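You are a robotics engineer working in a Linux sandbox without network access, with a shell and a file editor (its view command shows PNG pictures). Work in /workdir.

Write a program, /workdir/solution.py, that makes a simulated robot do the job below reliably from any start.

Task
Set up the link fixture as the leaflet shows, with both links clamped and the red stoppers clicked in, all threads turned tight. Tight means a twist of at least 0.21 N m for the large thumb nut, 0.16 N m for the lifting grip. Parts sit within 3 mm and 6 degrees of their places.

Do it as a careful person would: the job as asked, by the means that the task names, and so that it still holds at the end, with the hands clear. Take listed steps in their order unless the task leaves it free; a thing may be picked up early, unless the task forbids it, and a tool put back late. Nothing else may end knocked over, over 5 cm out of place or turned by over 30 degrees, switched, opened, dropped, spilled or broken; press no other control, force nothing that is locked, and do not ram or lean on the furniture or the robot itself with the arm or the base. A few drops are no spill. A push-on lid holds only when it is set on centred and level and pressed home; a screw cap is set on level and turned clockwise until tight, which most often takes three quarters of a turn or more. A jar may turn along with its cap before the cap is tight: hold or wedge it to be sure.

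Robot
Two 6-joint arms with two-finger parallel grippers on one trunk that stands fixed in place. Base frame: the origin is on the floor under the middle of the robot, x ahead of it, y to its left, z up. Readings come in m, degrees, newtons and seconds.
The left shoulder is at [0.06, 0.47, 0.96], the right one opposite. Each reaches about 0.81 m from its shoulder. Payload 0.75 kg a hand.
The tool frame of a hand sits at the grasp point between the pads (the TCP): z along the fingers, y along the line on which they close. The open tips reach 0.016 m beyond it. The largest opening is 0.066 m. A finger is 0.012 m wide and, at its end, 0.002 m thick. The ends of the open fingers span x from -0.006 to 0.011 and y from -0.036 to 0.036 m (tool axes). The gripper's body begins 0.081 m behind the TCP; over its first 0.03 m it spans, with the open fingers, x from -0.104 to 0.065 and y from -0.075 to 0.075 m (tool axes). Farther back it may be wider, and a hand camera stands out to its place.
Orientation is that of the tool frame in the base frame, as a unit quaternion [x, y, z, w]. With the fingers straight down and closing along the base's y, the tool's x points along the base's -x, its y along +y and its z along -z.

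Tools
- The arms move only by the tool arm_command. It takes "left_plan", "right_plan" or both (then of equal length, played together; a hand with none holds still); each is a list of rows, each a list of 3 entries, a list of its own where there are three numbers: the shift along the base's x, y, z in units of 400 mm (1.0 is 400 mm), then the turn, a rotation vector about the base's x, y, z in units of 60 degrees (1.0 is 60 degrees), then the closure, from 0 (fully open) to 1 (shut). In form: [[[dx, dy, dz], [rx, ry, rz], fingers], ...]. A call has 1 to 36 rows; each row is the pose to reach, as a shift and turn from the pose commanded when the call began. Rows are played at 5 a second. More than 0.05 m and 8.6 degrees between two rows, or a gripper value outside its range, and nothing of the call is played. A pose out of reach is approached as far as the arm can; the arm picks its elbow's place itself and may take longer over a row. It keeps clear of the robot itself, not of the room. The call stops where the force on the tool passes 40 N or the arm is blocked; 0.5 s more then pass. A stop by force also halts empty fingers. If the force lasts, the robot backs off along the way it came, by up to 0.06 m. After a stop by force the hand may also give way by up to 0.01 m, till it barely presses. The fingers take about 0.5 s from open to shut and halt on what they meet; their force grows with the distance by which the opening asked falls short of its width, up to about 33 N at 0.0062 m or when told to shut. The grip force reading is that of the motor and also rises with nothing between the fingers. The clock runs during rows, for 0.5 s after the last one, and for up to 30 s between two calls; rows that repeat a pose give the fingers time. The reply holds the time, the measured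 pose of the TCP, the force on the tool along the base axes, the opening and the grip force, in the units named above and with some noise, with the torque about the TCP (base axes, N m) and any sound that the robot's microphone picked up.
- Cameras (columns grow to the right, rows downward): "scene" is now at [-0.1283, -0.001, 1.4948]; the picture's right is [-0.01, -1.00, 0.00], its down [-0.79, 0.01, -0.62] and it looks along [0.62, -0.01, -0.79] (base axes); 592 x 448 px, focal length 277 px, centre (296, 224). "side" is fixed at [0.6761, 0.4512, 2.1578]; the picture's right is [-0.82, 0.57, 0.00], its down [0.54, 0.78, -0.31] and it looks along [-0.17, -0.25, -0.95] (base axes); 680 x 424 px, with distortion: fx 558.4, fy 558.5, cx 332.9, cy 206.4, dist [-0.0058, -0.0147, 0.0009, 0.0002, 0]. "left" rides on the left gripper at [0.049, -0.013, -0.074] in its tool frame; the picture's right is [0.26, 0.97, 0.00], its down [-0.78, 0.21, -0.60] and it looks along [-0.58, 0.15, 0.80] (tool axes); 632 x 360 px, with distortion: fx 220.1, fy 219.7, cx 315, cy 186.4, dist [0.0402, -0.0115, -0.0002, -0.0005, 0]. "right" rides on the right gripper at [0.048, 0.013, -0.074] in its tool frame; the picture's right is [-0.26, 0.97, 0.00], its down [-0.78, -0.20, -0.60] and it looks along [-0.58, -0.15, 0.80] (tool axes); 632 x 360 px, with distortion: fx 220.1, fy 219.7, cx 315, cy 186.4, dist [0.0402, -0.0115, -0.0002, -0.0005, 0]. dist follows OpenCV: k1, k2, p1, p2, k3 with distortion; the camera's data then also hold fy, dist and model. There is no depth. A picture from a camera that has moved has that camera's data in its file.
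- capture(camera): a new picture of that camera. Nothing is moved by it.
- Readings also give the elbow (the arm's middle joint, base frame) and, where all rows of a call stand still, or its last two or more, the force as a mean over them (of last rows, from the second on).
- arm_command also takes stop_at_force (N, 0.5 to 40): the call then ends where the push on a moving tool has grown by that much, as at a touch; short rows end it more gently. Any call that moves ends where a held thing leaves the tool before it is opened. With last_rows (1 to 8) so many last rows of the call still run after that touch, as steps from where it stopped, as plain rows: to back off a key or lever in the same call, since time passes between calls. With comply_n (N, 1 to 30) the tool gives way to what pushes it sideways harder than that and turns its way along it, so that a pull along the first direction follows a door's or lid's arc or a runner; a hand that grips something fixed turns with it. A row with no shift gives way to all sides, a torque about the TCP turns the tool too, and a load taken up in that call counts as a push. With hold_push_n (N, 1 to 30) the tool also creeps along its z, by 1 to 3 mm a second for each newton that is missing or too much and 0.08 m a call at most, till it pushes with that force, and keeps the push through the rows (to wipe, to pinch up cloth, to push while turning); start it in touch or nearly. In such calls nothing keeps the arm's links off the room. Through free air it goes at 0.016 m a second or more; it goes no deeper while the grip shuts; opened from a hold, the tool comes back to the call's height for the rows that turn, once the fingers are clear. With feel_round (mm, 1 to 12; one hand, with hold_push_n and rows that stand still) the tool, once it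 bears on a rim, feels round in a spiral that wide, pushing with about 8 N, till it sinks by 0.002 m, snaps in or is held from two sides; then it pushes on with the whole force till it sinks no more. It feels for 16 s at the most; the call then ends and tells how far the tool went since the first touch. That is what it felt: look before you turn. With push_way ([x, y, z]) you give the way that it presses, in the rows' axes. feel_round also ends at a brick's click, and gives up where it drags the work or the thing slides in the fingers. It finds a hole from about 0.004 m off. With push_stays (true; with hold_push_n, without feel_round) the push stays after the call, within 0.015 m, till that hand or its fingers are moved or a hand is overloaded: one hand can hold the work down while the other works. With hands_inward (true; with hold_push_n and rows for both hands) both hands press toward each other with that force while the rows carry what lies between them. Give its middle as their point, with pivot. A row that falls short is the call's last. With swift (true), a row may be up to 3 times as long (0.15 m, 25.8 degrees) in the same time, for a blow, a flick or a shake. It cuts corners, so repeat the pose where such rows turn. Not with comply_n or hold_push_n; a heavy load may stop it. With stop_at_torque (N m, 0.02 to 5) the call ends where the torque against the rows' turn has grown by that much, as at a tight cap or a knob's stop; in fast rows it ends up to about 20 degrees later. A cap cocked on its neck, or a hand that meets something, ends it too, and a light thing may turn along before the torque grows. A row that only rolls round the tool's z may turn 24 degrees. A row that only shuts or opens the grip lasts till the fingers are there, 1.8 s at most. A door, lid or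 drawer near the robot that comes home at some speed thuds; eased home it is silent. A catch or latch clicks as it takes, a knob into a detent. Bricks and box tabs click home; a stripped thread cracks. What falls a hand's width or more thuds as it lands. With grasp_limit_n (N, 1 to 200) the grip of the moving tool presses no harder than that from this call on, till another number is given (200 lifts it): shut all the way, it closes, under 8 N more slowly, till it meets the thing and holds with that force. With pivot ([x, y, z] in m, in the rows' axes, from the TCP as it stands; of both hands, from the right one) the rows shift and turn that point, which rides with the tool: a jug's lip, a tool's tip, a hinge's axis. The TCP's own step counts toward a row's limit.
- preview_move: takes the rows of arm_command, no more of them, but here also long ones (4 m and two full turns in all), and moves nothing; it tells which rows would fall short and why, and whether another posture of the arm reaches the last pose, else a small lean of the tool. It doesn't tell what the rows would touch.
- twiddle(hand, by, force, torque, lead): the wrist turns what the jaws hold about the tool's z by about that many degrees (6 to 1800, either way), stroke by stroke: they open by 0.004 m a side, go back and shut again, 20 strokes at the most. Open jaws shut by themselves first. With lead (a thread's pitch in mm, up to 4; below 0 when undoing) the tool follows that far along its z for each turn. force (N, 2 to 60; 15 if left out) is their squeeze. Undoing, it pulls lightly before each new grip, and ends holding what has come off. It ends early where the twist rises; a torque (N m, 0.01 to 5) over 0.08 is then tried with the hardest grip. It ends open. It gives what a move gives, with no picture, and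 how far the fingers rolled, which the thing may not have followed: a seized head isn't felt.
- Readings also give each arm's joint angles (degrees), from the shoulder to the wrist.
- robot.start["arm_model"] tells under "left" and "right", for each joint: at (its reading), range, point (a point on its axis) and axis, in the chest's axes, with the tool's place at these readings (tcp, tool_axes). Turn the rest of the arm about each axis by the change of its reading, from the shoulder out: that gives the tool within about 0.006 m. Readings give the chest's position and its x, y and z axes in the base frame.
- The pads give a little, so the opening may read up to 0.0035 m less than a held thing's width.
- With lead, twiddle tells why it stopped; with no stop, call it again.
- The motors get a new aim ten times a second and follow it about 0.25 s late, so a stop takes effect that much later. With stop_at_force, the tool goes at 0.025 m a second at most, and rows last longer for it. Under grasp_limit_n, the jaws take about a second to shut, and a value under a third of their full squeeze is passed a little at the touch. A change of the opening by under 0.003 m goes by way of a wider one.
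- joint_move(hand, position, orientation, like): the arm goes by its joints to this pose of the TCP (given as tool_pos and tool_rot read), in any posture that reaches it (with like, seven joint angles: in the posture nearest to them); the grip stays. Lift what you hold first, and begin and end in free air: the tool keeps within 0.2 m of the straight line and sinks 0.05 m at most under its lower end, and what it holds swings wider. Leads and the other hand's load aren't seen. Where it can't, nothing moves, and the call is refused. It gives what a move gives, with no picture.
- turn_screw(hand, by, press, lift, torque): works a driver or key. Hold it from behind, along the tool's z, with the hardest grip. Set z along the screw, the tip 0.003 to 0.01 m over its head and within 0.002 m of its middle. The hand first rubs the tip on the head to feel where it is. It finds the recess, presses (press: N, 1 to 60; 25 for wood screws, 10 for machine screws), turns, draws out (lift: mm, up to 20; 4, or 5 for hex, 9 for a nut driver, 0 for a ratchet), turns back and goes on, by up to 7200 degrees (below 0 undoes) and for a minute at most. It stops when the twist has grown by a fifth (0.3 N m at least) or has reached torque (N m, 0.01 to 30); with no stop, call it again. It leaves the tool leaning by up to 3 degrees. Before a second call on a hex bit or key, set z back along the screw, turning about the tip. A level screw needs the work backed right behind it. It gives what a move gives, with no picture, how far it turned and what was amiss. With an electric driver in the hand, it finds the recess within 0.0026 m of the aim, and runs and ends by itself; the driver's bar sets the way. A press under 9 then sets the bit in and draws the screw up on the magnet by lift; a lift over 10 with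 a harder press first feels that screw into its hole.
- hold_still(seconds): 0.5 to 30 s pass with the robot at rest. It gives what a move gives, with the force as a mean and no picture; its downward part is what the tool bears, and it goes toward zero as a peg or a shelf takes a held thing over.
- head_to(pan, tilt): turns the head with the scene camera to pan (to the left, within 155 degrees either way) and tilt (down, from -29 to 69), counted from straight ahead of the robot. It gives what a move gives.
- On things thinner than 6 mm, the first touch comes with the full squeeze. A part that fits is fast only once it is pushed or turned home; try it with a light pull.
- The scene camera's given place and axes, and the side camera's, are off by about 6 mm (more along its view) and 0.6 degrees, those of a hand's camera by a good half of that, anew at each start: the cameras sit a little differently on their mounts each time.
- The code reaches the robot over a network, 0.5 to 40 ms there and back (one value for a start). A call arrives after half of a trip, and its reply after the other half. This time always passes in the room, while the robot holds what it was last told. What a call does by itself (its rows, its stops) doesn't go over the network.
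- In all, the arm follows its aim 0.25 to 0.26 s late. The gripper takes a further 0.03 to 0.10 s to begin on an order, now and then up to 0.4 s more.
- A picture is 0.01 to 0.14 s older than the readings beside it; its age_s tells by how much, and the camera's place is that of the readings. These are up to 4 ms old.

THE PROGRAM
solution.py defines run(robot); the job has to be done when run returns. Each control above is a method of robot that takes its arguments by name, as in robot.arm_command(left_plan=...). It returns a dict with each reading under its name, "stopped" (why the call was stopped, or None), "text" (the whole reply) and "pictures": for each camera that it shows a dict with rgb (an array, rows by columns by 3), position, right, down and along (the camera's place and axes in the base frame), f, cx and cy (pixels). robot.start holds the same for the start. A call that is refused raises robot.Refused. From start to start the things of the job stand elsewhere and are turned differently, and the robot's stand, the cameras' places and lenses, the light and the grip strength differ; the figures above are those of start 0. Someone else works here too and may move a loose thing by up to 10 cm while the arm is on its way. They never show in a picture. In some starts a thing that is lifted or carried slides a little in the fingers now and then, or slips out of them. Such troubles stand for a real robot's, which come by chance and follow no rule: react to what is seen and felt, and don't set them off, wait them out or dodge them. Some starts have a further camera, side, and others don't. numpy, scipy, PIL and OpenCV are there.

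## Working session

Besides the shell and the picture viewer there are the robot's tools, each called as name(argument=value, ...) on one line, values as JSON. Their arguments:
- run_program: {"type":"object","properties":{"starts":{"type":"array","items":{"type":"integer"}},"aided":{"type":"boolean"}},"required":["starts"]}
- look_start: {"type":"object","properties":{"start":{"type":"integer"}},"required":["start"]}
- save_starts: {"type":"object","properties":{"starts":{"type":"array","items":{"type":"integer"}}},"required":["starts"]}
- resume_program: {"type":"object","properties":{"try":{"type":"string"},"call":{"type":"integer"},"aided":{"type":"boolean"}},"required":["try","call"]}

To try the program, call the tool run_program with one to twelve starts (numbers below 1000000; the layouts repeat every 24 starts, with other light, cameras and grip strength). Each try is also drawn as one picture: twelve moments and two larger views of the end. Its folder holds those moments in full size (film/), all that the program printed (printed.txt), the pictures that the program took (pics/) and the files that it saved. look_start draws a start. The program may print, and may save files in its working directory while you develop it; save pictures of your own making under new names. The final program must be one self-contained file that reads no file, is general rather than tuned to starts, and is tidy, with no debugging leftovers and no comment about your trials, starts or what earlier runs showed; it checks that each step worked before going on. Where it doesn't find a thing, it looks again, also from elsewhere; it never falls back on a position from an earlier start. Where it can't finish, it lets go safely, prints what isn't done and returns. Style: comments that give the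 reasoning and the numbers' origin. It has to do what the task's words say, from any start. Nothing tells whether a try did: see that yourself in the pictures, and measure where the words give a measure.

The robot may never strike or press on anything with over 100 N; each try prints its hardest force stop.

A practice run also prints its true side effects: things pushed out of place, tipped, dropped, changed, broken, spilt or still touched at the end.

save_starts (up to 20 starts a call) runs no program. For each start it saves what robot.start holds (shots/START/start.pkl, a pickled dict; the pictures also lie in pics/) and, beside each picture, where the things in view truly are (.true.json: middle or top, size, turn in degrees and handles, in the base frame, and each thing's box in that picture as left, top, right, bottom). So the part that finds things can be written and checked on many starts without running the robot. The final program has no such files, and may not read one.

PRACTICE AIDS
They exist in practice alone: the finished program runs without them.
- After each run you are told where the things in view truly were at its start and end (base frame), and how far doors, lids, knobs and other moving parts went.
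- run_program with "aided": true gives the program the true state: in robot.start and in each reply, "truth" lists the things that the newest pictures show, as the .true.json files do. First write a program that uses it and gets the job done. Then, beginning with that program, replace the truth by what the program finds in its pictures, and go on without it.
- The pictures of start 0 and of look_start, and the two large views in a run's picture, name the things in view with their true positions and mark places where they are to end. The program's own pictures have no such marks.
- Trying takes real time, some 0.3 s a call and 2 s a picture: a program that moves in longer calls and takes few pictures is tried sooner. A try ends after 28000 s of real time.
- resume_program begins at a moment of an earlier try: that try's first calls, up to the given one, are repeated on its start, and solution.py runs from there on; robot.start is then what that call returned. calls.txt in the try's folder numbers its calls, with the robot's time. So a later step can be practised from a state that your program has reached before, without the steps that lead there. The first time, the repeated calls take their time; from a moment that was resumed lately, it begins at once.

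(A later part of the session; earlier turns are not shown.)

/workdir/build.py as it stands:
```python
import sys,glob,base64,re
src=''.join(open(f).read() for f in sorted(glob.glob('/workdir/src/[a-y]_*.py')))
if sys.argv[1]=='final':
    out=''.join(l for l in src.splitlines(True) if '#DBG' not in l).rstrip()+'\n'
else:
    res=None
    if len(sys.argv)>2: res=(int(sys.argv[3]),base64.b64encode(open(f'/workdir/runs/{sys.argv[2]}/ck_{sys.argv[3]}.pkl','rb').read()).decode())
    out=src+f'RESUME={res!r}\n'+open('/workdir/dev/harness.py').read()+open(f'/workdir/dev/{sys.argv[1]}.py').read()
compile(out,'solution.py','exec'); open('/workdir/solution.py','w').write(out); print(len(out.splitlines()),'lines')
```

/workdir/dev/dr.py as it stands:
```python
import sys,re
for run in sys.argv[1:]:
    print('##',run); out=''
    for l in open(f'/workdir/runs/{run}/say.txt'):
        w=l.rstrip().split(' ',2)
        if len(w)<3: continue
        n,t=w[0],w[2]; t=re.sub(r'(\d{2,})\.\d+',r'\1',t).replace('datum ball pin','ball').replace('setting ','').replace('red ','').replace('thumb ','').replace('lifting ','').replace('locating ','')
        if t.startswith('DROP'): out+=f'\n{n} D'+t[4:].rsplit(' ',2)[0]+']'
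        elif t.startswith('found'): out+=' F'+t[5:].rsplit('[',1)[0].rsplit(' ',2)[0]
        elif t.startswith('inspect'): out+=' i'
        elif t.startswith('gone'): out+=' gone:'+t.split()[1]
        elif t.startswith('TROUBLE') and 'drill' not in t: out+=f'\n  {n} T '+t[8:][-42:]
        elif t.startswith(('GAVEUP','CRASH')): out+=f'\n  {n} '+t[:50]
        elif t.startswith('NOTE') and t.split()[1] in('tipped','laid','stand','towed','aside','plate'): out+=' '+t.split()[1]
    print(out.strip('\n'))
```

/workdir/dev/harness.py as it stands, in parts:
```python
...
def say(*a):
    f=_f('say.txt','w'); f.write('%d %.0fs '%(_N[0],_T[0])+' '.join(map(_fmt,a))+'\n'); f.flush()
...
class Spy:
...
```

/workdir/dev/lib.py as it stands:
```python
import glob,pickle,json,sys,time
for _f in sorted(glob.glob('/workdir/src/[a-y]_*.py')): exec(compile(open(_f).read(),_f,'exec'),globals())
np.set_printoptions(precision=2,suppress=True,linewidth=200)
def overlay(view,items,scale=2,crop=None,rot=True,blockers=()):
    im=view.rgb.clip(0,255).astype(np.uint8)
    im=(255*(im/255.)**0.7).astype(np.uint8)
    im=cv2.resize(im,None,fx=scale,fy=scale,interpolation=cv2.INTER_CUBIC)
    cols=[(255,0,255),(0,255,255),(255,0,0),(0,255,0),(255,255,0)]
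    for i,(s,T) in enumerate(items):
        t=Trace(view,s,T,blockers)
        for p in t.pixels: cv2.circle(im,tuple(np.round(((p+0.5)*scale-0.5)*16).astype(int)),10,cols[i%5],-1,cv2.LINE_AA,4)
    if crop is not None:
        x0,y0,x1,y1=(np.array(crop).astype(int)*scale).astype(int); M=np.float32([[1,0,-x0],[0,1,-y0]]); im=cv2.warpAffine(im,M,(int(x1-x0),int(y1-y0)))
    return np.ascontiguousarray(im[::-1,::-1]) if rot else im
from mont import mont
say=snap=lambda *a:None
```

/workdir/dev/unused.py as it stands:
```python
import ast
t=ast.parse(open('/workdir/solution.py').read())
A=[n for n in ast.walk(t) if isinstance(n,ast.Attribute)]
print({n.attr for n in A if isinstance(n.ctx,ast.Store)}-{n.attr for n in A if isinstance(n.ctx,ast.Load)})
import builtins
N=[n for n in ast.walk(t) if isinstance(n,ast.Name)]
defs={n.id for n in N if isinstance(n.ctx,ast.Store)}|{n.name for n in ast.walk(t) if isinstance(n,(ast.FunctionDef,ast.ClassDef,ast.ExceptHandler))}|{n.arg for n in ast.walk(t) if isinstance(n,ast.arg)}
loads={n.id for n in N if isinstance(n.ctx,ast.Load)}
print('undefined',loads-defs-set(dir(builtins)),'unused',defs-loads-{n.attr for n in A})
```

run_program(starts=[91,94,86,73])

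```text
start 91: the program ran to its end; ended at 504 s after 265 calls; force stops 0; side effects: none; picture: runs/027_start91/film.png
truly, at the start (base frame, m): locating pin middle [0.443, 0.422, 0.758], turned 5.0 degrees; locating pin middle [0.665, 0.186, 0.758], turned 117.0 degrees; locating pin middle [0.623, -0.074, 0.758], turned -46.0 degrees; locating pin middle [0.634, 0.136, 0.758], turned 166.0 degrees; heel post middle [0.399, 0.321, 0.766], turned 28.0 degrees; heel post middle [0.358, 0.349, 0.766], turned 81.0 degrees; datum ball pin middle [0.509, 0.462, 0.765], turned -14.0 degrees; setting block middle [0.563, -0.32, 0.752], turned -70.0 degrees; milled link middle [0.318, 0.177, 0.748], turned 147.0 degrees; fixture strap middle [0.313, -0.231, 0.746], turned -164.0 degrees; thick washer middle [0.335, -0.079, 0.758], turned -76.0 degrees; milled link middle [0.681, 0.266, 0.748], turned -106.0 degrees; fixture strap middle [0.574, -0.205, 0.746], turned 15.0 degrees; thick washer middle [0.348, -0.133, 0.758], turned -76.0 degrees; chip stopper middle [0.422, 0.214, 0.749], turned -92.0 degrees; chip stopper middle [0.345, 0.294, 0.749], turned -21.0 degrees
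truly, at the end (base frame, m): locating pin middle [0.443, 0.422, 0.758], turned 5.0 degrees; locating pin middle [0.665, 0.186, 0.758], turned 117.0 degrees; locating pin middle [0.623, -0.074, 0.758], turned -46.0 degrees; locating pin middle [0.634, 0.136, 0.758], turned 166.0 degrees; heel post middle [0.399, 0.321, 0.766], turned 28.0 degrees; heel post middle [0.358, 0.349, 0.766], turned 81.0 degrees; datum ball pin middle [0.509, 0.462, 0.765], turned -14.0 degrees; setting block middle [0.563, -0.32, 0.752], turned -70.0 degrees; milled link middle [0.337, 0.132, 0.748], turned 157.0 degrees; fixture strap middle [0.679, -0.33, 0.791], turned 151.0 degrees; thick washer middle [0.335, -0.079, 0.758], turned -76.0 degrees; milled link middle [0.681, 0.266, 0.748], turned -106.0 degrees; fixture strap middle [0.574, -0.205, 0.746], turned 15.0 degrees; thick washer middle [0.348, -0.133, 0.758], turned -76.0 degrees; chip stopper middle [0.422, 0.214, 0.749], turned -92.0 degrees; chip stopper middle [0.345, 0.294, 0.749], turned -21.0 degrees

start 94: the program ran to its end; ended at 505 s after 256 calls; force stops 0; side effects: none; picture: runs/027_start94/film.png
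truly, at the start (base frame, m): locating pin middle [0.437, 0.251, 0.758], turned -21.0 degrees; locating pin middle [0.465, 0.429, 0.758], turned 139.0 degrees; locating pin middle [0.684, 0.299, 0.758], turned -58.0 degrees; locating pin middle [0.437, 0.356, 0.758], turned 151.0 degrees; heel post middle [0.37, 0.265, 0.766], turned 66.0 degrees; heel post middle [0.369, 0.07, 0.766], turned -26.0 degrees; datum ball pin middle [0.371, 0.199, 0.765], turned -154.0 degrees; setting block middle [0.684, -0.321, 0.752], turned 99.0 degrees; milled link middle [0.642, 0.458, 0.748], turned -174.0 degrees; fixture strap middle [0.588, -0.248, 0.746], turned -86.0 degrees; thick washer middle [0.441, -0.205, 0.758], turned -97.0 degrees; milled link middle [0.387, 0.344, 0.748], turned -84.0 degrees; fixture strap middle [0.619, -0.431, 0.746], turned -106.0 degrees; thick washer middle [0.434, -0.26, 0.758], turned -97.0 degrees; chip stopper middle [0.673, 0.399, 0.749], turned 145.0 degrees; chip stopper middle [0.712, 0.222, 0.749], turned -25.0 degrees
truly, at the end (base frame, m): locating pin middle [0.437, 0.251, 0.758], turned -21.0 degrees; locating pin middle [0.465, 0.429, 0.758], turned 139.0 degrees; locating pin middle [0.684, 0.299, 0.758], turned -58.0 degrees; locating pin middle [0.437, 0.356, 0.758], turned 151.0 degrees; heel post middle [0.37, 0.265, 0.766], turned 66.0 degrees; heel post middle [0.369, 0.07, 0.766], turned -26.0 degrees; datum ball pin middle [0.371, 0.199, 0.765], turned -154.0 degrees; setting block middle [0.684, -0.321, 0.752], turned 99.0 degrees; milled link middle [0.371, -0.11, 0.748], turned 79.0 degrees; fixture strap middle [0.679, -0.24, 0.746], turned -88.0 degrees; thick washer middle [0.441, -0.205, 0.758], turned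 -97.0 degrees; milled link middle [0.387, 0.344, 0.748], turned -84.0 degrees; fixture strap middle [0.524, -0.253, 0.746], turned -66.0 degrees; thick washer middle [0.434, -0.26, 0.758], turned -97.0 degrees; chip stopper middle [0.673, 0.399, 0.749], turned 145.0 degrees; chip stopper middle [0.712, 0.222, 0.749], turned -25.0 degrees

start 86: the program ran to its end; ended at 662 s after 330 calls; force stops 0; side effects: none; picture: runs/027_start86/film.png
truly, at the start (base frame, m): locating pin middle [0.47, 0.432, 0.758], turned 120.0 degrees; locating pin middle [0.687, 0.113, 0.758], turned 13.0 degrees; locating pin middle [0.46, 0.299, 0.758], turned -170.0 degrees; locating pin middle [0.681, 0.071, 0.758], turned 16.0 degrees; heel post middle [0.63, 0.204, 0.766], turned 100.0 degrees; heel post middle [0.416, -0.011, 0.766], turned 51.0 degrees; datum ball pin middle [0.691, 0.197, 0.765], turned 102.0 degrees; setting block middle [0.517, -0.343, 0.752], turned 73.0 degrees; milled link middle [0.394, 0.425, 0.748], turned -152.0 degrees; fixture strap middle [0.374, 0.047, 0.746], turned 94.0 degrees; thick washer middle [0.471, -0.181, 0.758], turned -77.0 degrees; milled link middle [0.411, 0.23, 0.748], turned -48.0 degrees; fixture strap middle [0.585, -0.25, 0.746], turned 20.0 degrees; thick washer middle [0.484, -0.235, 0.758], turned -77.0 degrees; chip stopper middle [0.394, 0.35, 0.749], turned -6.0 degrees; chip stopper middle [0.589, 0.21, 0.749], turned 1.0 degrees
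truly, at the end (base frame, m): locating pin middle [0.47, 0.432, 0.758], turned 120.0 degrees; locating pin middle [0.687, 0.113, 0.758], turned 13.0 degrees; locating pin middle [0.46, 0.299, 0.758], turned -170.0 degrees; locating pin middle [0.681, 0.071, 0.758], turned 16.0 degrees; heel post middle [0.63, 0.204, 0.766], turned 100.0 degrees; heel post middle [0.416, -0.011, 0.766], turned 51.0 degrees; datum ball pin middle [0.691, 0.197, 0.765], turned 102.0 degrees; setting block middle [0.517, -0.343, 0.752], turned 73.0 degrees; milled link middle [0.394, 0.425, 0.748], turned -152.0 degrees; fixture strap middle [0.432, 0.208, 0.746], turned 50.0 degrees; thick washer middle [0.471, -0.181, 0.758], turned -77.0 degrees; milled link middle [0.38, -0.1, 0.78], turned -39.0 degrees; fixture strap middle [0.585, -0.25, 0.746], turned 20.0 degrees; thick washer middle [0.484, -0.235, 0.758], turned -77.0 degrees; chip stopper middle [0.394, 0.35, 0.749], turned -6.0 degrees; chip stopper middle [0.589, 0.21, 0.749], turned 1.0 degrees

start 73: the program ran to its end; ended at 469 s after 250 calls; force stops 0; side effects: none; picture: runs/027_start73/film.png
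truly, at the start (base frame, m): locating pin middle [0.382, 0.158, 0.758], turned 16.0 degrees; locating pin middle [0.692, 0.252, 0.758], turned -2.0 degrees; locating pin middle [0.602, 0.22, 0.758], turned -6.0 degrees; locating pin middle [0.774, 0.308, 0.758], turned 88.0 degrees; heel post middle [0.348, 0.227, 0.766], turned 156.0 degrees; heel post middle [0.363, 0.082, 0.766], turned 85.0 degrees; datum ball pin middle [0.677, 0.213, 0.765], turned 3.0 degrees; setting block middle [0.376, -0.192, 0.752], turned -167.0 degrees; milled link middle [0.405, -0.034, 0.748], turned -61.0 degrees; fixture strap middle [0.683, -0.218, 0.746], turned -37.0 degrees; thick washer middle [0.511, -0.221, 0.758], turned -77.0 degrees; milled link middle [0.51, 0.425, 0.748], turned 23.0 degrees; fixture strap middle [0.751, -0.399, 0.746], turned -166.0 degrees; thick washer middle [0.524, -0.275, 0.758], turned -77.0 degrees; chip stopper middle [0.647, 0.404, 0.749], turned -134.0 degrees; chip stopper middle [0.371, 0.317, 0.749], turned -178.0 degrees
truly, at the end (base frame, m): locating pin middle [0.382, 0.158, 0.758], turned 16.0 degrees; locating pin middle [0.692, 0.252, 0.758], turned -2.0 degrees; locating pin middle [0.602, 0.22, 0.758], turned -6.0 degrees; locating pin middle [0.774, 0.308, 0.758], turned 88.0 degrees; heel post middle [0.348, 0.227, 0.766], turned 156.0 degrees; heel post middle [0.363, 0.082, 0.766], turned 85.0 degrees; datum ball pin middle [0.677, 0.213, 0.765], turned 3.0 degrees; setting block middle [0.376, -0.192, 0.752], turned -167.0 degrees; milled link middle [0.369, -0.096, 0.748], turned -101.0 degrees; fixture strap middle [0.404, 0.513, 0.791], turned -70.0 degrees; thick washer middle [0.511, -0.221, 0.758], turned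 -77.0 degrees; milled link middle [0.51, 0.425, 0.748], turned 23.0 degrees; fixture strap middle [0.751, -0.399, 0.746], turned -166.0 degrees; thick washer middle [0.524, -0.275, 0.758], turned -77.0 degrees; chip stopper middle [0.647, 0.404, 0.749], turned -134.0 degrees; chip stopper middle [0.371, 0.317, 0.749], turned -178.0 degrees
```

```bash
cd /workdir; python dev/dr.py 027_start91 027_start94 027_start86 027_start73 | cut -c1-200
```

```text
## 027_start91
85 D onend strap [671 -319]
105 D upset (90, 0) [338 -480] i F strap [594 -416 745] 0.92
159 D onend strap [671 -318]
  159 T dr: no plan
194 D onend link [329 -239]
210 D upset (90, 0) [329 150] i F link [326 141 747] 0.34
265 D onend strap [671 -318]
  265 T dr: no plan
## 027_start94
86 D onend strap [391 -469]
103 D upset (90, 0) [670 -227] i F strap [669 -239 746] 0.14
140 D onend strap [392 -469]
  140 T dr: no plan
173 D onend link [369 -112]
191 D upset (90, 0) [398 19] i F link [360 -108 747] 0.24
  241 T he held thing left the tool; the commanded gone:grip i F strap [513 -252 746] 0.27 F grip [530 -164 753] 83 i F grip [530 -164 753] 83
## 027_start86
104 D onend strap [409 80]
123 D upset (90, 0) [410 -99] i F strap [638 -404 747] 0.41
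161 D onend strap [540 -471]
178 D upset (0, 180) [409 80] laid i F strap [565 -518 747] 0.50
238 D onend link [399 -101]
  238 T dr: no plan
  243 T the strap isn't where it should be i F strap [635 -471 747] 0.62 i F strap [635 -471 747] 0.58
289 D onend strap [412 80]
306 D upset (0, 180) [409 80] laid i F strap [450 206 746] 0.95
## 027_start73
87 D onend strap [619 -219]
104 D upset (90, 0) [400 -440] i F strap [613 -216 746] 0.18
158 D onend strap [619 -218]
  158 T dr: no plan
175 D onend link [390 -429]
191 D upset (90, 0) [380 -19] i F link [368 -99 747] 0.57
250 D onend strap [400 510]
  250 T dr: no plan
```

```bash
cd /workdir; awk '$1>=228 && $1<=242' runs/027_start94/say.txt | grep -v offer | cut -c1-230; grep laid runs/027_start86/say.txt
```

```text
231 445s refit 0.75 0.77 [-2.0 1.8 .91]
231 445s == carry 8.53 [('right', np.float64(-40.0))]
234 454s refit 0.74 0.75 [.10 .28 -.68]
236 458s refit 0.70 0.65 [.25 .16 .05]
237 459s miss [.07 .58 .55] [-.41 -.39 -.67] 1.60
238 460s closed 23.80 24.00 [-.20 .69 .55]
239 460s held 0.71 [1.5 .15 .72 .72 -.43 .83] 23.80
241 464s TEXT stopped in row 10 (right hand): the held thing left the tool; the commanded pose is now the measured one ['stopped in row 10 (right hand): the held thing left the tool; the commanded pose is now the measured one']
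241 464s TROUBLE stopped in row 10 (right hand): the held thing left the tool; the commanded
193 383s NOTE laid [-2.0 1.1 -4.8] [-7.8 3.4 .40] 23.80
320 645s NOTE laid [-.47 1.4 -2.1] [-6.5 5.1 1.6] 24.00
```

```bash
cd /workdir; python build.py final; awk 'length>100{print FILENAME": "FNR}' solution.py; python dev/unused.py; cat dev/exp12.py; python build.py exp12; df -h /workdir | tail -1
```

```text
2251 lines
set()
undefined {'np', 'cv2', 'takewhile', 'Rotation', 'least_squares', 'ConvexHull', 'product'} unused {None, 'run', 'total', '_', '__init__'}
def run(robot):
    t0=time.time(); bench=begin(robot)
    try:
        for seat in SEATS:
            if not any(t.seat is seat for t in bench.things):
                try: fill(bench,seat)
                except Trouble as e:
                    say('GAVEUP',e)
                    if bench.hold or seat.kind in (PIN,POST,LINK,STRAP,WASHER): break
    except Exception: say('CRASH',traceback.format_exc()[-600:])
    checkpoint(bench); say('end wall',time.time()-t0)
2352 lines
/dev/vda        252G  6.4G   75G   8% /
```

```bash
cd /workdir; cat > dev/exp17.py <<'EOF'
_run=run
def run(robot):
    t0=time.time()
    try: _run(Spy(robot))
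    except Exception: say('CRASH',traceback.format_exc()[-600:]); raise
    say('end wall',time.time()-t0)
EOF
python build.py exp17
```

```text
2347 lines
```

run_program(starts=[96,98,100,103,105,108,109,111])

```text
start 96: the program ran to its end; ended at 1746 s after 957 calls; force stops 0; side effects: none; picture: runs/028_start96/film.png
truly, at the start (base frame, m): locating pin middle [0.348, 0.277, 0.758], turned -37.0 degrees; locating pin middle [0.631, 0.438, 0.758], turned -116.0 degrees; locating pin middle [0.441, 0.415, 0.758], turned 56.0 degrees; locating pin middle [0.437, 0.166, 0.758], turned 56.0 degrees; heel post middle [0.464, 0.362, 0.766], turned 22.0 degrees; heel post middle [0.388, 0.092, 0.766], turned 90.0 degrees; datum ball pin middle [0.352, 0.038, 0.765], turned -39.0 degrees; setting block middle [0.442, -0.359, 0.752], turned 158.0 degrees; milled link middle [0.532, 0.508, 0.748], turned -14.0 degrees; fixture strap middle [0.361, -0.052, 0.746], turned 23.0 degrees; thick washer middle [0.389, -0.19, 0.758], turned -89.0 degrees; milled link middle [0.73, 0.36, 0.748], turned -77.0 degrees; fixture strap middle [0.597, -0.308, 0.746], turned 161.0 degrees; thick washer middle [0.39, -0.246, 0.758], turned -89.0 degrees; chip stopper middle [0.706, 0.166, 0.749], turned 132.0 degrees; chip stopper middle [0.442, -0.054, 0.749], turned -9.0 degrees
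truly, at the end (base frame, m): locating pin middle [0.506, -0.005, 0.767], turned -172.0 degrees; locating pin middle [0.505, -0.059, 0.767], turned 52.0 degrees; locating pin middle [0.506, 0.045, 0.767], turned 52.0 degrees; heel post middle [0.587, 0.072, 0.775], turned 66.0 degrees; heel post middle [0.586, -0.032, 0.775], turned 44.0 degrees; datum ball pin middle [0.606, -0.102, 0.774], turned -73.0 degrees; setting block middle [0.607, 0.138, 0.775], turned -90.0 degrees; milled link middle [0.505, -0.033, 0.783], turned -90.0 degrees; fixture strap middle [0.547, -0.032, 0.797], turned -90.0 degrees; thick washer middle [0.549, -0.033, 0.805], turned -126.0 degrees; milled link middle [0.506, 0.072, 0.783], turned -91.0 degrees; fixture strap middle [0.547, 0.072, 0.797], turned -90.0 degrees; thick washer middle [0.549, 0.071, 0.805], turned -161.0 degrees; chip stopper middle [0.491, 0.147, 0.766], turned 104.0 degrees; chip stopper middle [0.49, -0.107, 0.766], turned -28.0 degrees; large thumb nut middle [0.549, 0.072, 0.816], turned 106.0 degrees
The fixture is set up.

start 98: the program ran to its end; ended at 336 s after 195 calls; force stops 0; side effects: none; picture: runs/028_start98/film.png
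truly, at the start (base frame, m): locating pin middle [0.647, 0.205, 0.758], turned -14.0 degrees; locating pin middle [0.41, 0.452, 0.758], turned 5.0 degrees; locating pin middle [0.474, 0.256, 0.758], turned 96.0 degrees; locating pin middle [0.38, 0.136, 0.758], turned -60.0 degrees; heel post middle [0.651, 0.325, 0.766], turned 3.0 degrees; heel post middle [0.393, 0.238, 0.766], turned 81.0 degrees; datum ball pin middle [0.388, 0.372, 0.765], turned -165.0 degrees; setting block middle [0.332, 0.069, 0.752], turned 151.0 degrees; milled link middle [0.369, 0.302, 0.748], turned -2.0 degrees; fixture strap middle [0.61, -0.153, 0.746], turned 52.0 degrees; thick washer middle [0.449, -0.177, 0.758], turned -87.0 degrees; milled link middle [0.323, 0.439, 0.748], turned 99.0 degrees; fixture strap middle [0.369, -0.11, 0.746], turned 171.0 degrees; thick washer middle [0.451, -0.233, 0.758], turned -87.0 degrees; chip stopper middle [0.51, 0.478, 0.749], turned 69.0 degrees; chip stopper middle [0.612, 0.143, 0.749], turned 116.0 degrees
truly, at the end (base frame, m): locating pin middle [0.457, 0.149, 0.767], turned -26.0 degrees; locating pin middle [0.457, -0.009, 0.767], turned -3.0 degrees; locating pin middle [0.457, 0.095, 0.767], turned 81.0 degrees; locating pin middle [0.457, 0.045, 0.767], turned -62.0 degrees; heel post middle [0.538, 0.018, 0.775], turned 5.0 degrees; heel post middle [0.538, 0.122, 0.775], turned 121.0 degrees; datum ball pin middle [0.388, 0.372, 0.765], turned -165.0 degrees; setting block middle [0.393, 0.1, 0.752], turned 8.0 degrees; milled link middle [0.369, 0.302, 0.748], turned -2.0 degrees; fixture strap middle [0.61, -0.153, 0.746], turned 52.0 degrees; thick washer middle [0.449, -0.177, 0.758], turned -87.0 degrees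; milled link middle [0.323, 0.439, 0.748], turned 99.0 degrees; fixture strap middle [0.369, -0.11, 0.746], turned 171.0 degrees; thick washer middle [0.451, -0.233, 0.758], turned -87.0 degrees; chip stopper middle [0.51, 0.478, 0.749], turned 69.0 degrees; chip stopper middle [0.612, 0.143, 0.749], turned 116.0 degrees
Stopped, because no setting block was within reach. Not done:
  setting block at x 58, y 118 mm on the plate
  datum ball pin at x 58, y -122 mm on the plate
  red stopper at x -58, y -127 mm on the plate
  red stopper at x -58, y 127 mm on the plate
  link at x -43, y -52 mm on the plate
  link at x -43, y 52 mm on the plate
  strap at x 0, y -52 mm on the plate
  strap at x 0, y 52 mm on the plate
  washer at x 0, y -52 mm on the plate
  washer at x 0, y 52 mm on the plate
  thumb nut at x 0, y -52 mm on the plate
  thumb nut at x 0, y 52 mm on the plate
  lifting grip at x 0, y -127 mm on the plate
  lifting grip at x 0, y 127 mm on the plate

start 100: the program ran to its end; ended at 1952 s after 1041 calls; force stops 0; side effects: none; picture: runs/028_start100/film.png
truly, at the start (base frame, m): locating pin middle [0.354, 0.353, 0.758], turned 132.0 degrees; locating pin middle [0.347, 0.122, 0.758], turned 90.0 degrees; locating pin middle [0.622, 0.037, 0.758], turned -5.0 degrees; locating pin middle [0.36, 0.399, 0.758], turned -90.0 degrees; heel post middle [0.303, 0.168, 0.766], turned 3.0 degrees; heel post middle [0.352, 0.186, 0.766], turned -30.0 degrees; datum ball pin middle [0.624, 0.159, 0.765], turned -20.0 degrees; setting block middle [0.316, -0.228, 0.752], turned -121.0 degrees; milled link middle [0.384, 0.297, 0.748], turned 165.0 degrees; fixture strap middle [0.531, -0.252, 0.746], turned 49.0 degrees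; thick washer middle [0.445, -0.207, 0.758], turned -90.0 degrees; milled link middle [0.5, 0.467, 0.748], turned 50.0 degrees; fixture strap middle [0.721, -0.284, 0.746], turned -169.0 degrees; thick washer middle [0.445, -0.263, 0.758], turned -90.0 degrees; chip stopper middle [0.626, 0.33, 0.749], turned -94.0 degrees; chip stopper middle [0.657, 0.395, 0.749], turned -63.0 degrees
truly, at the end (base frame, m): locating pin middle [0.457, 0.045, 0.767], turned 116.0 degrees; locating pin middle [0.457, -0.005, 0.767], turned 92.0 degrees; locating pin middle [0.457, -0.059, 0.767], turned -14.0 degrees; heel post middle [0.538, -0.032, 0.775], turned -52.0 degrees; heel post middle [0.538, 0.072, 0.775], turned 21.0 degrees; datum ball pin middle [0.558, -0.102, 0.774], turned -81.0 degrees; setting block middle [0.558, 0.138, 0.775], turned -90.0 degrees; milled link middle [0.458, 0.072, 0.783], turned 90.0 degrees; fixture strap middle [0.5, -0.033, 0.769], turned -10.0 degrees; thick washer middle [0.501, -0.032, 0.777], turned 7.0 degrees; milled link middle [0.458, -0.032, 0.783], turned -90.0 degrees; fixture strap middle [0.5, 0.072, 0.797], turned -90.0 degrees; chip stopper middle [0.442, 0.147, 0.766], turned -118.0 degrees; chip stopper middle [0.442, -0.107, 0.766], turned -120.0 degrees; large thumb nut middle [0.374, -0.253, 0.748], turned -31.0 degrees; lifting grip middle [0.639, -0.09, 0.765], turned 79.0 degrees
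Stopped, because no washer was found. Not done:
  washer at x 0, y -52 mm on the plate
  washer at x 0, y 52 mm on the plate
  thumb nut at x 0, y -52 mm on the plate
  thumb nut at x 0, y 52 mm on the plate
  lifting grip at x 0, y -127 mm on the plate
  lifting grip at x 0, y 127 mm on the plate

start 103: the program ran to its end; ended at 745 s after 399 calls; force stops 0; side effects: none; picture: runs/028_start103/film.png
truly, at the start (base frame, m): locating pin middle [0.683, 0.227, 0.758], turned -156.0 degrees; locating pin middle [0.755, 0.282, 0.758], turned -16.0 degrees; locating pin middle [0.586, 0.525, 0.758], turned -60.0 degrees; locating pin middle [0.669, 0.446, 0.758], turned -77.0 degrees; heel post middle [0.41, 0.247, 0.766], turned 156.0 degrees; heel post middle [0.371, 0.036, 0.766], turned -48.0 degrees; datum ball pin middle [0.386, 0.299, 0.765], turned -65.0 degrees; setting block middle [0.432, -0.096, 0.752], turned 98.0 degrees; milled link middle [0.441, 0.403, 0.748], turned -50.0 degrees; fixture strap middle [0.623, -0.061, 0.746], turned -84.0 degrees; thick washer middle [0.522, -0.075, 0.758], turned -98.0 degrees; milled link middle [0.425, 0.551, 0.748], turned -86.0 degrees; fixture strap middle [0.722, -0.284, 0.746], turned 169.0 degrees; thick washer middle [0.514, -0.13, 0.758], turned -98.0 degrees; chip stopper middle [0.377, 0.457, 0.749], turned 89.0 degrees; chip stopper middle [0.438, 0.2, 0.749], turned 28.0 degrees
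truly, at the end (base frame, m): locating pin middle [0.507, 0.041, 0.767], turned -178.0 degrees; locating pin middle [0.356, -0.149, 0.758], turned -48.0 degrees; locating pin middle [0.507, 0.145, 0.767], turned -110.0 degrees; locating pin middle [0.507, 0.095, 0.767], turned -117.0 degrees; heel post middle [0.41, 0.247, 0.766], turned 156.0 degrees; heel post middle [0.371, 0.036, 0.766], turned -48.0 degrees; datum ball pin middle [0.386, 0.299, 0.765], turned -65.0 degrees; setting block middle [0.432, -0.096, 0.752], turned 98.0 degrees; milled link middle [0.441, 0.403, 0.748], turned -50.0 degrees; fixture strap middle [0.623, -0.061, 0.746], turned -84.0 degrees; thick washer middle [0.522, -0.075, 0.758], turned -98.0 degrees; milled link middle [0.425, 0.551, 0.748], turned -86.0 degrees; fixture strap middle [0.722, -0.284, 0.746], turned 169.0 degrees; thick washer middle [0.514, -0.13, 0.758], turned -98.0 degrees; chip stopper middle [0.377, 0.457, 0.749], turned 89.0 degrees; chip stopper middle [0.438, 0.2, 0.749], turned 28.0 degrees
Stopped, because no locating pin was found. Not done:
  locating pin at x -43, y 79 mm on the plate
  heel post at x 38, y -52 mm on the plate
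  heel post at x 38, y 52 mm on the plate
  setting block at x 58, y 118 mm on the plate
  datum ball pin at x 58, y -122 mm on the plate
  red stopper at x -58, y -127 mm on the plate
  red stopper at x -58, y 127 mm on the plate
  link at x -43, y -52 mm on the plate
  link at x -43, y 52 mm on the plate
  strap at x 0, y -52 mm on the plate
  strap at x 0, y 52 mm on the plate
  washer at x 0, y -52 mm on the plate
  washer at x 0, y 52 mm on the plate
  thumb nut at x 0, y -52 mm on the plate
  thumb nut at x 0, y 52 mm on the plate
  lifting grip at x 0, y -127 mm on the plate
  lifting grip at x 0, y 127 mm on the plate

start 105: the program ran to its end; ended at 773 s after 410 calls; force stops 0; side effects: none; picture: runs/028_start105/film.png
truly, at the start (base frame, m): locating pin middle [0.7, 0.301, 0.758], turned -3.0 degrees; locating pin middle [0.4, 0.102, 0.758], turned 80.0 degrees; locating pin middle [0.429, 0.258, 0.758], turned -17.0 degrees; locating pin middle [0.549, 0.475, 0.758], turned -159.0 degrees; heel post middle [0.625, 0.202, 0.766], turned -4.0 degrees; heel post middle [0.43, 0.178, 0.766], turned -42.0 degrees; datum ball pin middle [0.491, 0.425, 0.765], turned -90.0 degrees; setting block middle [0.569, -0.402, 0.752], turned 180.0 degrees; milled link middle [0.362, 0.376, 0.748], turned 96.0 degrees; fixture strap middle [0.611, -0.205, 0.746], turned 50.0 degrees; thick washer middle [0.391, -0.093, 0.758], turned -64.0 degrees; milled link middle [0.441, 0.35, 0.748], turned 61.0 degrees; fixture strap middle [0.626, -0.32, 0.746], turned 115.0 degrees; thick washer middle [0.415, -0.143, 0.758], turned -64.0 degrees; chip stopper middle [0.71, 0.386, 0.749], turned 34.0 degrees; chip stopper middle [0.658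, -0.054, 0.749], turned 38.0 degrees
truly, at the end (base frame, m): locating pin middle [0.507, -0.005, 0.767], turned -40.0 degrees; locating pin middle [0.507, 0.045, 0.767], turned 90.0 degrees; locating pin middle [0.507, 0.099, 0.767], turned -28.0 degrees; locating pin middle [0.507, -0.059, 0.767], turned 121.0 degrees; heel post middle [0.588, 0.072, 0.775], turned 6.0 degrees; heel post middle [0.588, -0.032, 0.775], turned -100.0 degrees; datum ball pin middle [0.608, -0.102, 0.774], turned -163.0 degrees; setting block middle [0.608, 0.138, 0.775], turned 90.0 degrees; milled link middle [0.362, 0.376, 0.748], turned 96.0 degrees; fixture strap middle [0.611, -0.205, 0.746], turned 50.0 degrees; thick washer middle [0.392, -0.096, 0.758], turned -65.0 degrees; milled link middle [0.441, 0.35, 0.748], turned 61.0 degrees; fixture strap middle [0.626, -0.32, 0.746], turned 115.0 degrees; thick washer middle [0.416, -0.146, 0.758], turned -65.0 degrees; chip stopper middle [0.492, -0.107, 0.766], turned -24.0 degrees; chip stopper middle [0.663, -0.057, 0.749], turned 34.0 degrees
Stopped, because no red stopper was within reach. Not done:
  red stopper at x -58, y 127 mm on the plate
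  link at x -43, y -52 mm on the plate
  link at x -43, y 52 mm on the plate
  strap at x 0, y -52 mm on the plate
  strap at x 0, y 52 mm on the plate
  washer at x 0, y -52 mm on the plate
  washer at x 0, y 52 mm on the plate
  thumb nut at x 0, y -52 mm on the plate
  thumb nut at x 0, y 52 mm on the plate
  lifting grip at x 0, y -127 mm on the plate
  lifting grip at x 0, y 127 mm on the plate

start 108: the program ran to its end; ended at 1735 s after 910 calls; force stops 0; side effects: none; picture: runs/028_start108/film.png
truly, at the start (base frame, m): locating pin middle [0.73, 0.338, 0.758], turned 45.0 degrees; locating pin middle [0.472, 0.385, 0.758], turned 165.0 degrees; locating pin middle [0.602, 0.513, 0.758], turned 115.0 degrees; locating pin middle [0.402, 0.429, 0.758], turned 58.0 degrees; heel post middle [0.516, 0.479, 0.75], turned 178.0 degrees; heel post middle [0.678, 0.236, 0.766], turned 33.0 degrees; datum ball pin middle [0.703, 0.388, 0.765], turned -20.0 degrees; setting block middle [0.401, -0.247, 0.752], turned -144.0 degrees; milled link middle [0.394, 0.1, 0.748], turned -121.0 degrees; fixture strap middle [0.658, -0.162, 0.746], turned 92.0 degrees; thick washer middle [0.493, -0.161, 0.758], turned -75.0 degrees; milled link middle [0.405, 0.209, 0.748], turned -28.0 degrees; fixture strap middle [0.74, -0.277, 0.746], turned 42.0 degrees; thick washer middle [0.507, -0.215, 0.758], turned -75.0 degrees; chip stopper middle [0.679, 0.447, 0.749], turned 75.0 degrees; chip stopper middle [0.403, 0.283, 0.749], turned 8.0 degrees
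truly, at the end (base frame, m): locating pin middle [0.503, 0.152, 0.767], turned 4.0 degrees; locating pin middle [0.502, 0.048, 0.767], turned 135.0 degrees; locating pin middle [0.502, 0.098, 0.767], turned 75.0 degrees; locating pin middle [0.502, -0.006, 0.767], turned 52.0 degrees; heel post middle [0.583, 0.125, 0.775], turned 66.0 degrees; heel post middle [0.583, 0.021, 0.775], turned 25.0 degrees; datum ball pin middle [0.602, -0.049, 0.774], turned -58.0 degrees; setting block middle [0.604, 0.191, 0.775], turned -90.0 degrees; milled link middle [0.502, 0.021, 0.783], turned -90.0 degrees; fixture strap middle [0.543, 0.022, 0.797], turned -90.0 degrees; milled link middle [0.503, 0.125, 0.783], turned -90.0 degrees; fixture strap middle [0.545, 0.125, 0.797], turned -90.0 degrees; thick washer middle [0.545, 0.125, 0.805], turned -26.0 degrees; chip stopper middle [0.486, -0.054, 0.766], turned 24.0 degrees; chip stopper middle [0.488, 0.2, 0.766], turned 5.0 degrees; large thumb nut middle [0.545, 0.125, 0.816], turned 32.0 degrees
The fixture is set up.

start 109: the program ran to its end; ended at 1764 s after 919 calls; force stops 0; side effects: none; picture: runs/028_start109/film.png
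truly, at the start (base frame, m): locating pin middle [0.464, 0.382, 0.758], turned 10.0 degrees; locating pin middle [0.397, 0.185, 0.758], turned -18.0 degrees; locating pin middle [0.697, 0.377, 0.758], turned 147.0 degrees; locating pin middle [0.43, 0.282, 0.758], turned 52.0 degrees; heel post middle [0.607, 0.445, 0.766], turned -88.0 degrees; heel post middle [0.666, 0.12, 0.766], turned -141.0 degrees; datum ball pin middle [0.386, 0.412, 0.765], turned -122.0 degrees; setting block middle [0.366, -0.33, 0.752], turned 144.0 degrees; milled link middle [0.376, 0.061, 0.748], turned -61.0 degrees; fixture strap middle [0.392, -0.113, 0.746], turned 124.0 degrees; thick washer middle [0.428, -0.197, 0.758], turned -110.0 degrees; milled link middle [0.754, 0.33, 0.748], turned 95.0 degrees; fixture strap middle [0.71, -0.265, 0.746], turned 174.0 degrees; thick washer middle [0.409, -0.25, 0.758], turned -110.0 degrees; chip stopper middle [0.374, 0.145, 0.749], turned -26.0 degrees; chip stopper middle [0.406, 0.455, 0.749], turned 82.0 degrees
truly, at the end (base frame, m): locating pin middle [0.507, -0.059, 0.767], turned 11.0 degrees; locating pin middle [0.506, 0.045, 0.767], turned -25.0 degrees; locating pin middle [0.506, -0.005, 0.767], turned 101.0 degrees; heel post middle [0.587, -0.031, 0.775], turned 177.0 degrees; heel post middle [0.587, 0.073, 0.775], turned -115.0 degrees; datum ball pin middle [0.608, -0.101, 0.774], turned -168.0 degrees; setting block middle [0.606, 0.139, 0.775], turned -89.0 degrees; milled link middle [0.506, -0.032, 0.783], turned -90.0 degrees; fixture strap middle [0.548, -0.032, 0.797], turned -90.0 degrees; thick washer middle [0.549, -0.032, 0.805], turned -138.0 degrees; milled link middle [0.506, 0.072, 0.783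], turned 90.0 degrees; fixture strap middle [0.548, 0.072, 0.797], turned -90.0 degrees; thick washer middle [0.549, 0.072, 0.805], turned -171.0 degrees; chip stopper middle [0.492, -0.107, 0.766], turned -22.0 degrees; chip stopper middle [0.49, 0.147, 0.766], turned 71.0 degrees; large thumb nut middle [0.549, 0.073, 0.816], turned -58.0 degrees
The fixture is set up.

start 111: the program ran to its end; ended at 1584 s after 860 calls; force stops 0; side effects: none; picture: runs/028_start111/film.png
truly, at the start (base frame, m): locating pin middle [0.369, 0.301, 0.758], turned -88.0 degrees; locating pin middle [0.42, 0.384, 0.758], turned -151.0 degrees; locating pin middle [0.364, 0.257, 0.758], turned -91.0 degrees; locating pin middle [0.72, 0.277, 0.758], turned -48.0 degrees; heel post middle [0.65, 0.245, 0.766], turned -63.0 degrees; heel post middle [0.416, 0.428, 0.766], turned 21.0 degrees; datum ball pin middle [0.571, 0.256, 0.765], turned 170.0 degrees; setting block middle [0.45, -0.38, 0.752], turned 126.0 degrees; milled link middle [0.34, 0.09, 0.748], turned -150.0 degrees; fixture strap middle [0.531, -0.173, 0.746], turned 58.0 degrees; thick washer middle [0.443, -0.16, 0.758], turned -92.0 degrees; milled link middle [0.656, 0.454, 0.748], turned 32.0 degrees; fixture strap middle [0.363, -0.056, 0.746], turned 5.0 degrees; thick washer middle [0.441, -0.216, 0.758], turned -92.0 degrees; chip stopper middle [0.504, 0.251, 0.749], turned 166.0 degrees; chip stopper middle [0.652, 0.338, 0.749], turned -175.0 degrees
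truly, at the end (base frame, m): locating pin middle [0.455, 0.095, 0.767], turned -100.0 degrees; locating pin middle [0.454, -0.009, 0.767], turned 145.0 degrees; locating pin middle [0.454, 0.045, 0.767], turned -108.0 degrees; locating pin middle [0.455, 0.149, 0.767], turned -40.0 degrees; heel post middle [0.535, 0.018, 0.775], turned -52.0 degrees; heel post middle [0.536, 0.121, 0.775], turned 22.0 degrees; datum ball pin middle [0.554, -0.053, 0.774], turned 114.0 degrees; setting block middle [0.557, 0.187, 0.775], turned -91.0 degrees; milled link middle [0.456, 0.122, 0.783], turned 90.0 degrees; fixture strap middle [0.497, 0.121, 0.797], turned -91.0 degrees; thick washer middle [0.497, 0.018, 0.805], turned -59.0 degrees; milled link middle [0.455, 0.019, 0.783], turned -90.0 degrees; fixture strap middle [0.496, 0.018, 0.797], turned -91.0 degrees; thick washer middle [0.498, 0.122, 0.805], turned -141.0 degrees; chip stopper middle [0.441, 0.197, 0.766], turned 156.0 degrees; chip stopper middle [0.438, -0.057, 0.766], turned 143.0 degrees
The fixture is set up.
```

```bash
cd /workdir; python dev/dr.py 028_start96 028_start98 028_start100 028_start103 028_start105 028_start108 028_start109 028_start111 | cut -c1-220; echo; tail -22 runs/028_start98/say.txt | cut -c1-160
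```

```text
## 028_start96
 towed i F link [640 452 748] 0.36
  467 T he held thing left the tool; the commanded i F nut [610 -411 749] 0.54 plate plate plate
## 028_start98
  184 T he held thing left the tool; the commanded i F block [391 101 752] 89
## 028_start100
 towed i F strap [573 -336 746] 1.16
  422 T at x 0, y -52 mm on the plate isn't seated i i i i i i i i i
  554 T at x 0, y -52 mm on the plate isn't seated i F washer [491 -35 810] 0.61 i i i i i i i i
  686 T at x 0, y -52 mm on the plate isn't seated i F washer [491 -35 810] 0.97 i i i i i i i i
  819 T at x 0, y -52 mm on the plate isn't seated i i i i i i i i i i i i i i i i i
## 028_start103
  174 T x -43, y 79 mm on the plate wouldn't go in i i i i i i i i i i i i i i i i i
## 028_start105
  222 T  held thing left the tool; the commanded p i F block [382 -45 752] 88 i F block [382 -44 752] 89 laid i F block [361 -10 752] 89
  269 T the block isn't where it should be i F block [419 46 752] 89 i F block [419 46 752] 89 laid i F block [361 229 752] 89
  399 T the fingers didn't close on the stopper i F stopper [664 -52 749] 89
## 028_start108
 towed i F strap [608 -256 746] 0.60 plate plate plate plate
## 028_start109
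  325 T the link isn't where it should be i F link [411 -19 747] 0.43 i F link [411 -19 748] 0.13 towed i F link [654 418 747] 0.32 towed i F strap [587 -339 747] 0.52 plate
## 028_start111
 plate plate plate

170 288s miss [1.4 -.03 2.2] [-.16 -1.1 -.13] 0.80
170 288s probe -4.32
171 289s miss [1.4 .28 2.7] [-.16 -1.1 -.13] 6.40
171 289s lowered -0.32
175 292s plate 0.69 [.01 .50 -.03]
175 292s seated 0.72 [.13 -.17 .48 .11 -.66 -.00]
175 292s == setting block 2.95 [('left', 10.0)] [330.0 70.8 752.7]
177 298s refit 0.91 0.91 [-.30 -1.4 -1.6]
179 302s refit 0.89 0.90 [.15 .02 .67]
180 303s miss [-.02 .21 1.0] [-.95 -.87 -.25] 2.20
181 304s closed 39.50 40.00 [.04 -.02 .58]
182 304s held 0.85 [1.1 .11 -.17 -.23 .35 -.39] 39.50
184 309s TEXT stopped in row 12 (left hand): the held thing left the tool; the commanded pose is now the measured one ['stopped in row 12 (left hand): the held 
184 309s TROUBLE stopped in row 12 (left hand): the held thing left the tool; the commanded 
192 322s perched setting block [392.8 123.4 780.1] [-.03 .23 1.0] 0.31 2.68
192 322s inspect [346.4 73.3] ['setting block']
192 322s offer setting block [391.7 101.1 752.3] 1.00 0.74 0.71 3.00
192 322s offer setting block [391.7 101.1 752.3] 0.01 0.64 0.85 3.00
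192 322s sides setting block [.71 .71 .85 .83 .38 .34]
192 322s found setting block [391.7 101.1 752.3] 89.54 7.35 [1.5 1.4]
192 322s == setting block inf [] [391.7 101.1 752.8]
195 336s end wall 546.75
```

```bash
cd /workdir; awk '$1>=408 && $1<=432' runs/028_start100/say.txt | grep -v offer | cut -c1-150; echo; awk '$1>=124 && $1<=186' runs/028_start103/say.txt | grep -v -e offer -e miss| cut -c1-130
```

```text
408 720s miss [-.67 -.13 .22] [-.57 .57 -.67] 2.10
409 721s closed 22.30 23.00 [.29 .76 .38]
410 721s held 0.77 [-2.0 -.35 .05 .27 -.19 -.10] 22.30
413 727s held 0.77 [.32 -.09 -.43 .22 .25 -.04] 22.30
413 727s plate 0.82 [.25 -.10 .46]
414 728s miss [.73 -.33 1.7] [-.02 1.2 -.72] 1.80
415 730s miss [1.8 -.17 4.0] [-.38 1.5 -1.4] 7.70
415 730s probe -2.52
416 732s wiggled -6.45
417 734s miss [2.1 -.57 5.4] [-.38 1.5 -1.4] 4.90
417 734s lowered 12.40
418 736s wiggled 11.82
422 740s plate 0.79 [.21 .39 .35]
422 740s seated 0.53 [.41 -.32 13.3 .92 -.02 .06]
422 740s TROUBLE the washer at x 0, y -52 mm on the plate isn't seated
430 753s inspect [492.1 -35.6] ['washer']

125 222s refit 0.53 0.58 [-.32 .11 .09]
127 225s closed 16.30 18.00 [2.0 -.05 -.06]
128 225s held 0.55 [-.02 -.02 -.45 .03 .17 .00] 16.30
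131 232s held 0.63 [.01 .04 -.35 .13 1.7 -.19] 16.20
131 232s plate 0.84 [.02 .78 -.49]
133 236s probe 1.00
135 239s held 0.65 [.01 .01 .04 -.07 -.18 .09] 16.20
135 239s plate 0.79 [.05 1.0 -.50]
137 242s probe 0.95
139 245s held 0.65 [-.01 .03 .19 .00 -.07 .02] 16.20
139 245s plate 0.79 [.12 1.1 -.50]
141 248s probe 0.80
143 251s held 0.61 [-.08 .02 .06 .01 .13 -.01] 16.20
143 251s plate 0.79 [.32 1.1 -.48]
145 254s probe 0.84
147 257s held 0.65 [.06 -.03 -.17 -.01 .10 -.02] 16.20
147 257s plate 0.77 [.02 1.2 -.54]
149 260s probe 0.87
151 263s held 0.64 [-.00 .00 -.12 -.00 -.08 .04] 16.20
151 263s plate 0.79 [.11 1.0 -.38]
153 266s probe 0.60
155 269s held 0.63 [-.06 -.01 .06 -.04 .27 .00] 16.20
155 269s plate 0.80 [.26 1.2 -.47]
157 273s probe 0.77
159 275s held 0.67 [.07 .01 -.04 .04 -.12 -.03] 16.20
159 275s plate 0.77 [-.02 1.1 -.59]
161 279s probe 1.20
163 281s held 0.66 [-.05 -.00 -.03 .01 .24 .02] 16.20
163 281s plate 0.79 [.11 .94 -.67]
165 285s probe 0.81
167 287s held 0.61 [-.15 .01 .28 -.07 -.04 .06] 16.20
167 287s plate 0.79 [-.14 1.0 -.72]
169 291s probe 1.17
171 294s held 0.63 [.06 -.02 -.14 .00 -.27 .01] 16.20
171 294s plate 0.79 [.03 1.2 -.65]
173 297s probe 1.04
174 300s TROUBLE the locating pin at x -43, y 79 mm on the plate wouldn't go in
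178 310s held 0.67 [.13 -.07 -.00 .00 .67 -.02] 16.20
```

```bash
cd /workdir; awk '$1>=330 && $1<=404' runs/028_start100/say.txt | grep -v -e offer -e miss -e refit| cut -c1-130; echo; awk '$1>=118 && $1<=126' runs/028_start103/say.txt | cut -c1-130; awk '$1>=178 && $1<=200' runs/028_start103/say.txt | cut -c1-130; grep offer runs/028_start103/say.txt | awk '$6 ~ /^\[35/' | cut -c1-100 | head
```

```text
330 558s probe -6.23
331 559s lowered -0.75
335 562s plate 0.86 [.30 .14 .11]
335 562s seated 0.88 [-.42 -1.1 -1.1 -.15 .47 -.06]
335 562s == strap 7.14 [('right', 25.0)] [521.9 -254.9 746.3]
342 584s closed 23.70 24.00 [-.42 .04 .02]
343 584s held 0.61 [.54 .12 -1.4 -.68 -.28 -.10] 23.70
347 594s held 0.73 [.15 -.15 .13 -.01 -.09 .21] 23.70
347 594s plate 0.86 [.15 .26 .61]
349 598s probe -6.89
350 600s lowered 0.38
354 604s plate 0.75 [.14 .55 .50]
354 604s seated 0.80 [.21 -.24 -.11 .47 -.38 -.14]
354 604s == strap 11.12 [('right', 'tow'), ('right', 10.0), ('left', 20.0)] [713.5 -286.0 746.5]
360 622s NOTE tow in [.33 -.28 -3.7] [-.40 .40 1.8]
361 627s NOTE towed [-140.1 -51.3] [.83 2.1 -2.7] [5.2 1.1 -1.2] [572.8 -338.5] -80.90 -84.02
368 642s perched strap [574.5 -335.7 742.3] [-.01 .52 -.86] 0.56 3.00
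368 642s inspect [572.6 -337.3] ['strap']
368 642s sides strap [.79 .57 .67 .67 -.69 .25 .23 .34]
368 642s found strap [573.2 -336.5 746.4] 1.16 -55.62 [1.8 1.6]
368 642s == strap 6.47 [('right', 10.0), ('left', 20.0)] [573.2 -336.5 746.7]
374 662s closed 23.40 24.00 [.40 -.38 .06]
375 662s held 0.81 [-.20 .06 .12 1.3 .24 .21] 23.40
378 668s held 0.66 [.44 -.09 2.2 -.80 -.15 -.08] 23.40
384 676s == strap 2.99 [('left', 20.0)] [338.9 -60.1 746.1]
391 692s closed 23.80 24.00 [.43 -.65 .23]
392 692s held 0.74 [.28 .22 -1.3 -2.5 .09 .86] 23.80
395 697s held 0.83 [.07 -.09 -.23 -.13 -.01 .10] 23.80
395 697s plate 0.81 [-.26 -.39 -.20]
397 701s probe -6.93
398 703s lowered 0.17
402 707s plate 0.68 [-.35 .06 .21]
402 707s seated 0.79 [.63 -.15 -.32 -.24 -.72 -.14]
402 707s == washer 2.59 [('right', 20.0)] [436.3 -209.9 758.1]

121 214s plate 0.88 [-.33 -.26 -.58]
121 214s seated 0.75 [-.04 .20 .42 -.46 -.53 .01]
121 214s == locating pin 5.90 [('left', 47.5)] [760.7 280.7 758.5]
123 218s refit 0.49 0.50 [.31 .46 -.16]
125 222s refit 0.53 0.58 [-.32 .11 .09]
126 224s miss [1.1 -.61 1.8] [.63 .49 -.01] 1.40
178 310s held 0.67 [.13 -.07 -.00 .00 .67 -.02] 16.20
179 312s miss [-.10 1.0 1.5] [1.1 -.41 1.6] 0.50
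180 313s miss [1.3 -.05 3.9] [1.2 -1.4 1.0] 0.30
191 330s inspect [514.4 195.4] ['locating pin']
191 330s offer locating pin [519.1 338.1 749.1] -0.00 0.53 0.38 0.41
191 330s offer locating pin [518.3 338.2 749.1] 0.00 0.53 0.39 0.40
191 330s offer locating pin [502.8 97.2 779.5] 1.00 0.63 0.30 1.52
191 330s offer locating pin [502.7 45.9 778.6] 1.00 0.56 0.36 1.38
```

```bash
cd /workdir/dev; export OMP_NUM_THREADS=1; rm -f ../pics/a.png; cat sn.py | tail -25; timeout 100 python sn.py 70 2 028_start100:354,402,413,422 028_start103:125,131,135,171
```

```text
    f=open(f'/workdir/runs/{run}/log.pkl','rb'); out=[]
    while True:
        try: out.append(pickle.load(f))
        except Exception: return out
KINDS={k.name:k for k in PARTS+[FIXTURE,RACK,STAND]}
def picfile(run,L,n):
    caps=[l for l in L if l.get('name')=='capture']; k=sum(l['n']<=n for l in caps)-1
    fs=sorted(glob.glob(f'/workdir/runs/{run}/pics/*.png'),key=lambda f:int(f.split('/')[-1].split('_')[0]))
    return caps[k],fs[len(fs)-len(caps)+k]
def picture(run,L,n):
    c,f=picfile(run,L,n)
    return {**c['r']['pictures'][c['kw']['camera']],'rgb':np.array(Image.open(f).convert('RGB'))}
def view_at(run,L,s):
    v=View(picture(run,L,s['n'])); v.pose=s['pose']; v.tool=s['tool']; v.blockers=[(finger_bulk(s['gap']),s['tool'])]; return v
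if __name__=='__main__':
    # sn.py half scale run:n,n,n ...   (n- for no overlay)
    half,scale=int(sys.argv[1]),float(sys.argv[2]); ims=[]
    for a in sys.argv[3:]:
        run,ns=a.split(':'); L=records(run)
        for n in ns.split(','):
            bare=n.endswith('-'); n=int(n.rstrip('-'))
            s=[l for l in L if 'snap' in l and l['n']<=n][-1]; v=view_at(run,L,s); items=[(KINDS[k].shape,p) for k,p in s['items']]
            c=v.project(apply(items[-1][1],items[-1][0].middle))
            im=overlay(v,[] if bare else items,scale,np.r_[c-half,c+half] if half else None); cv2.putText(im,f"{run[4:]} {s['n']}",(2,12),0,.45,(255,255,0)); ims.append(im)
    mont(ims,'/workdir/pics/a.png',cols=max(1,min(len(ims),int(1300//ims[0].shape[1]))))
```

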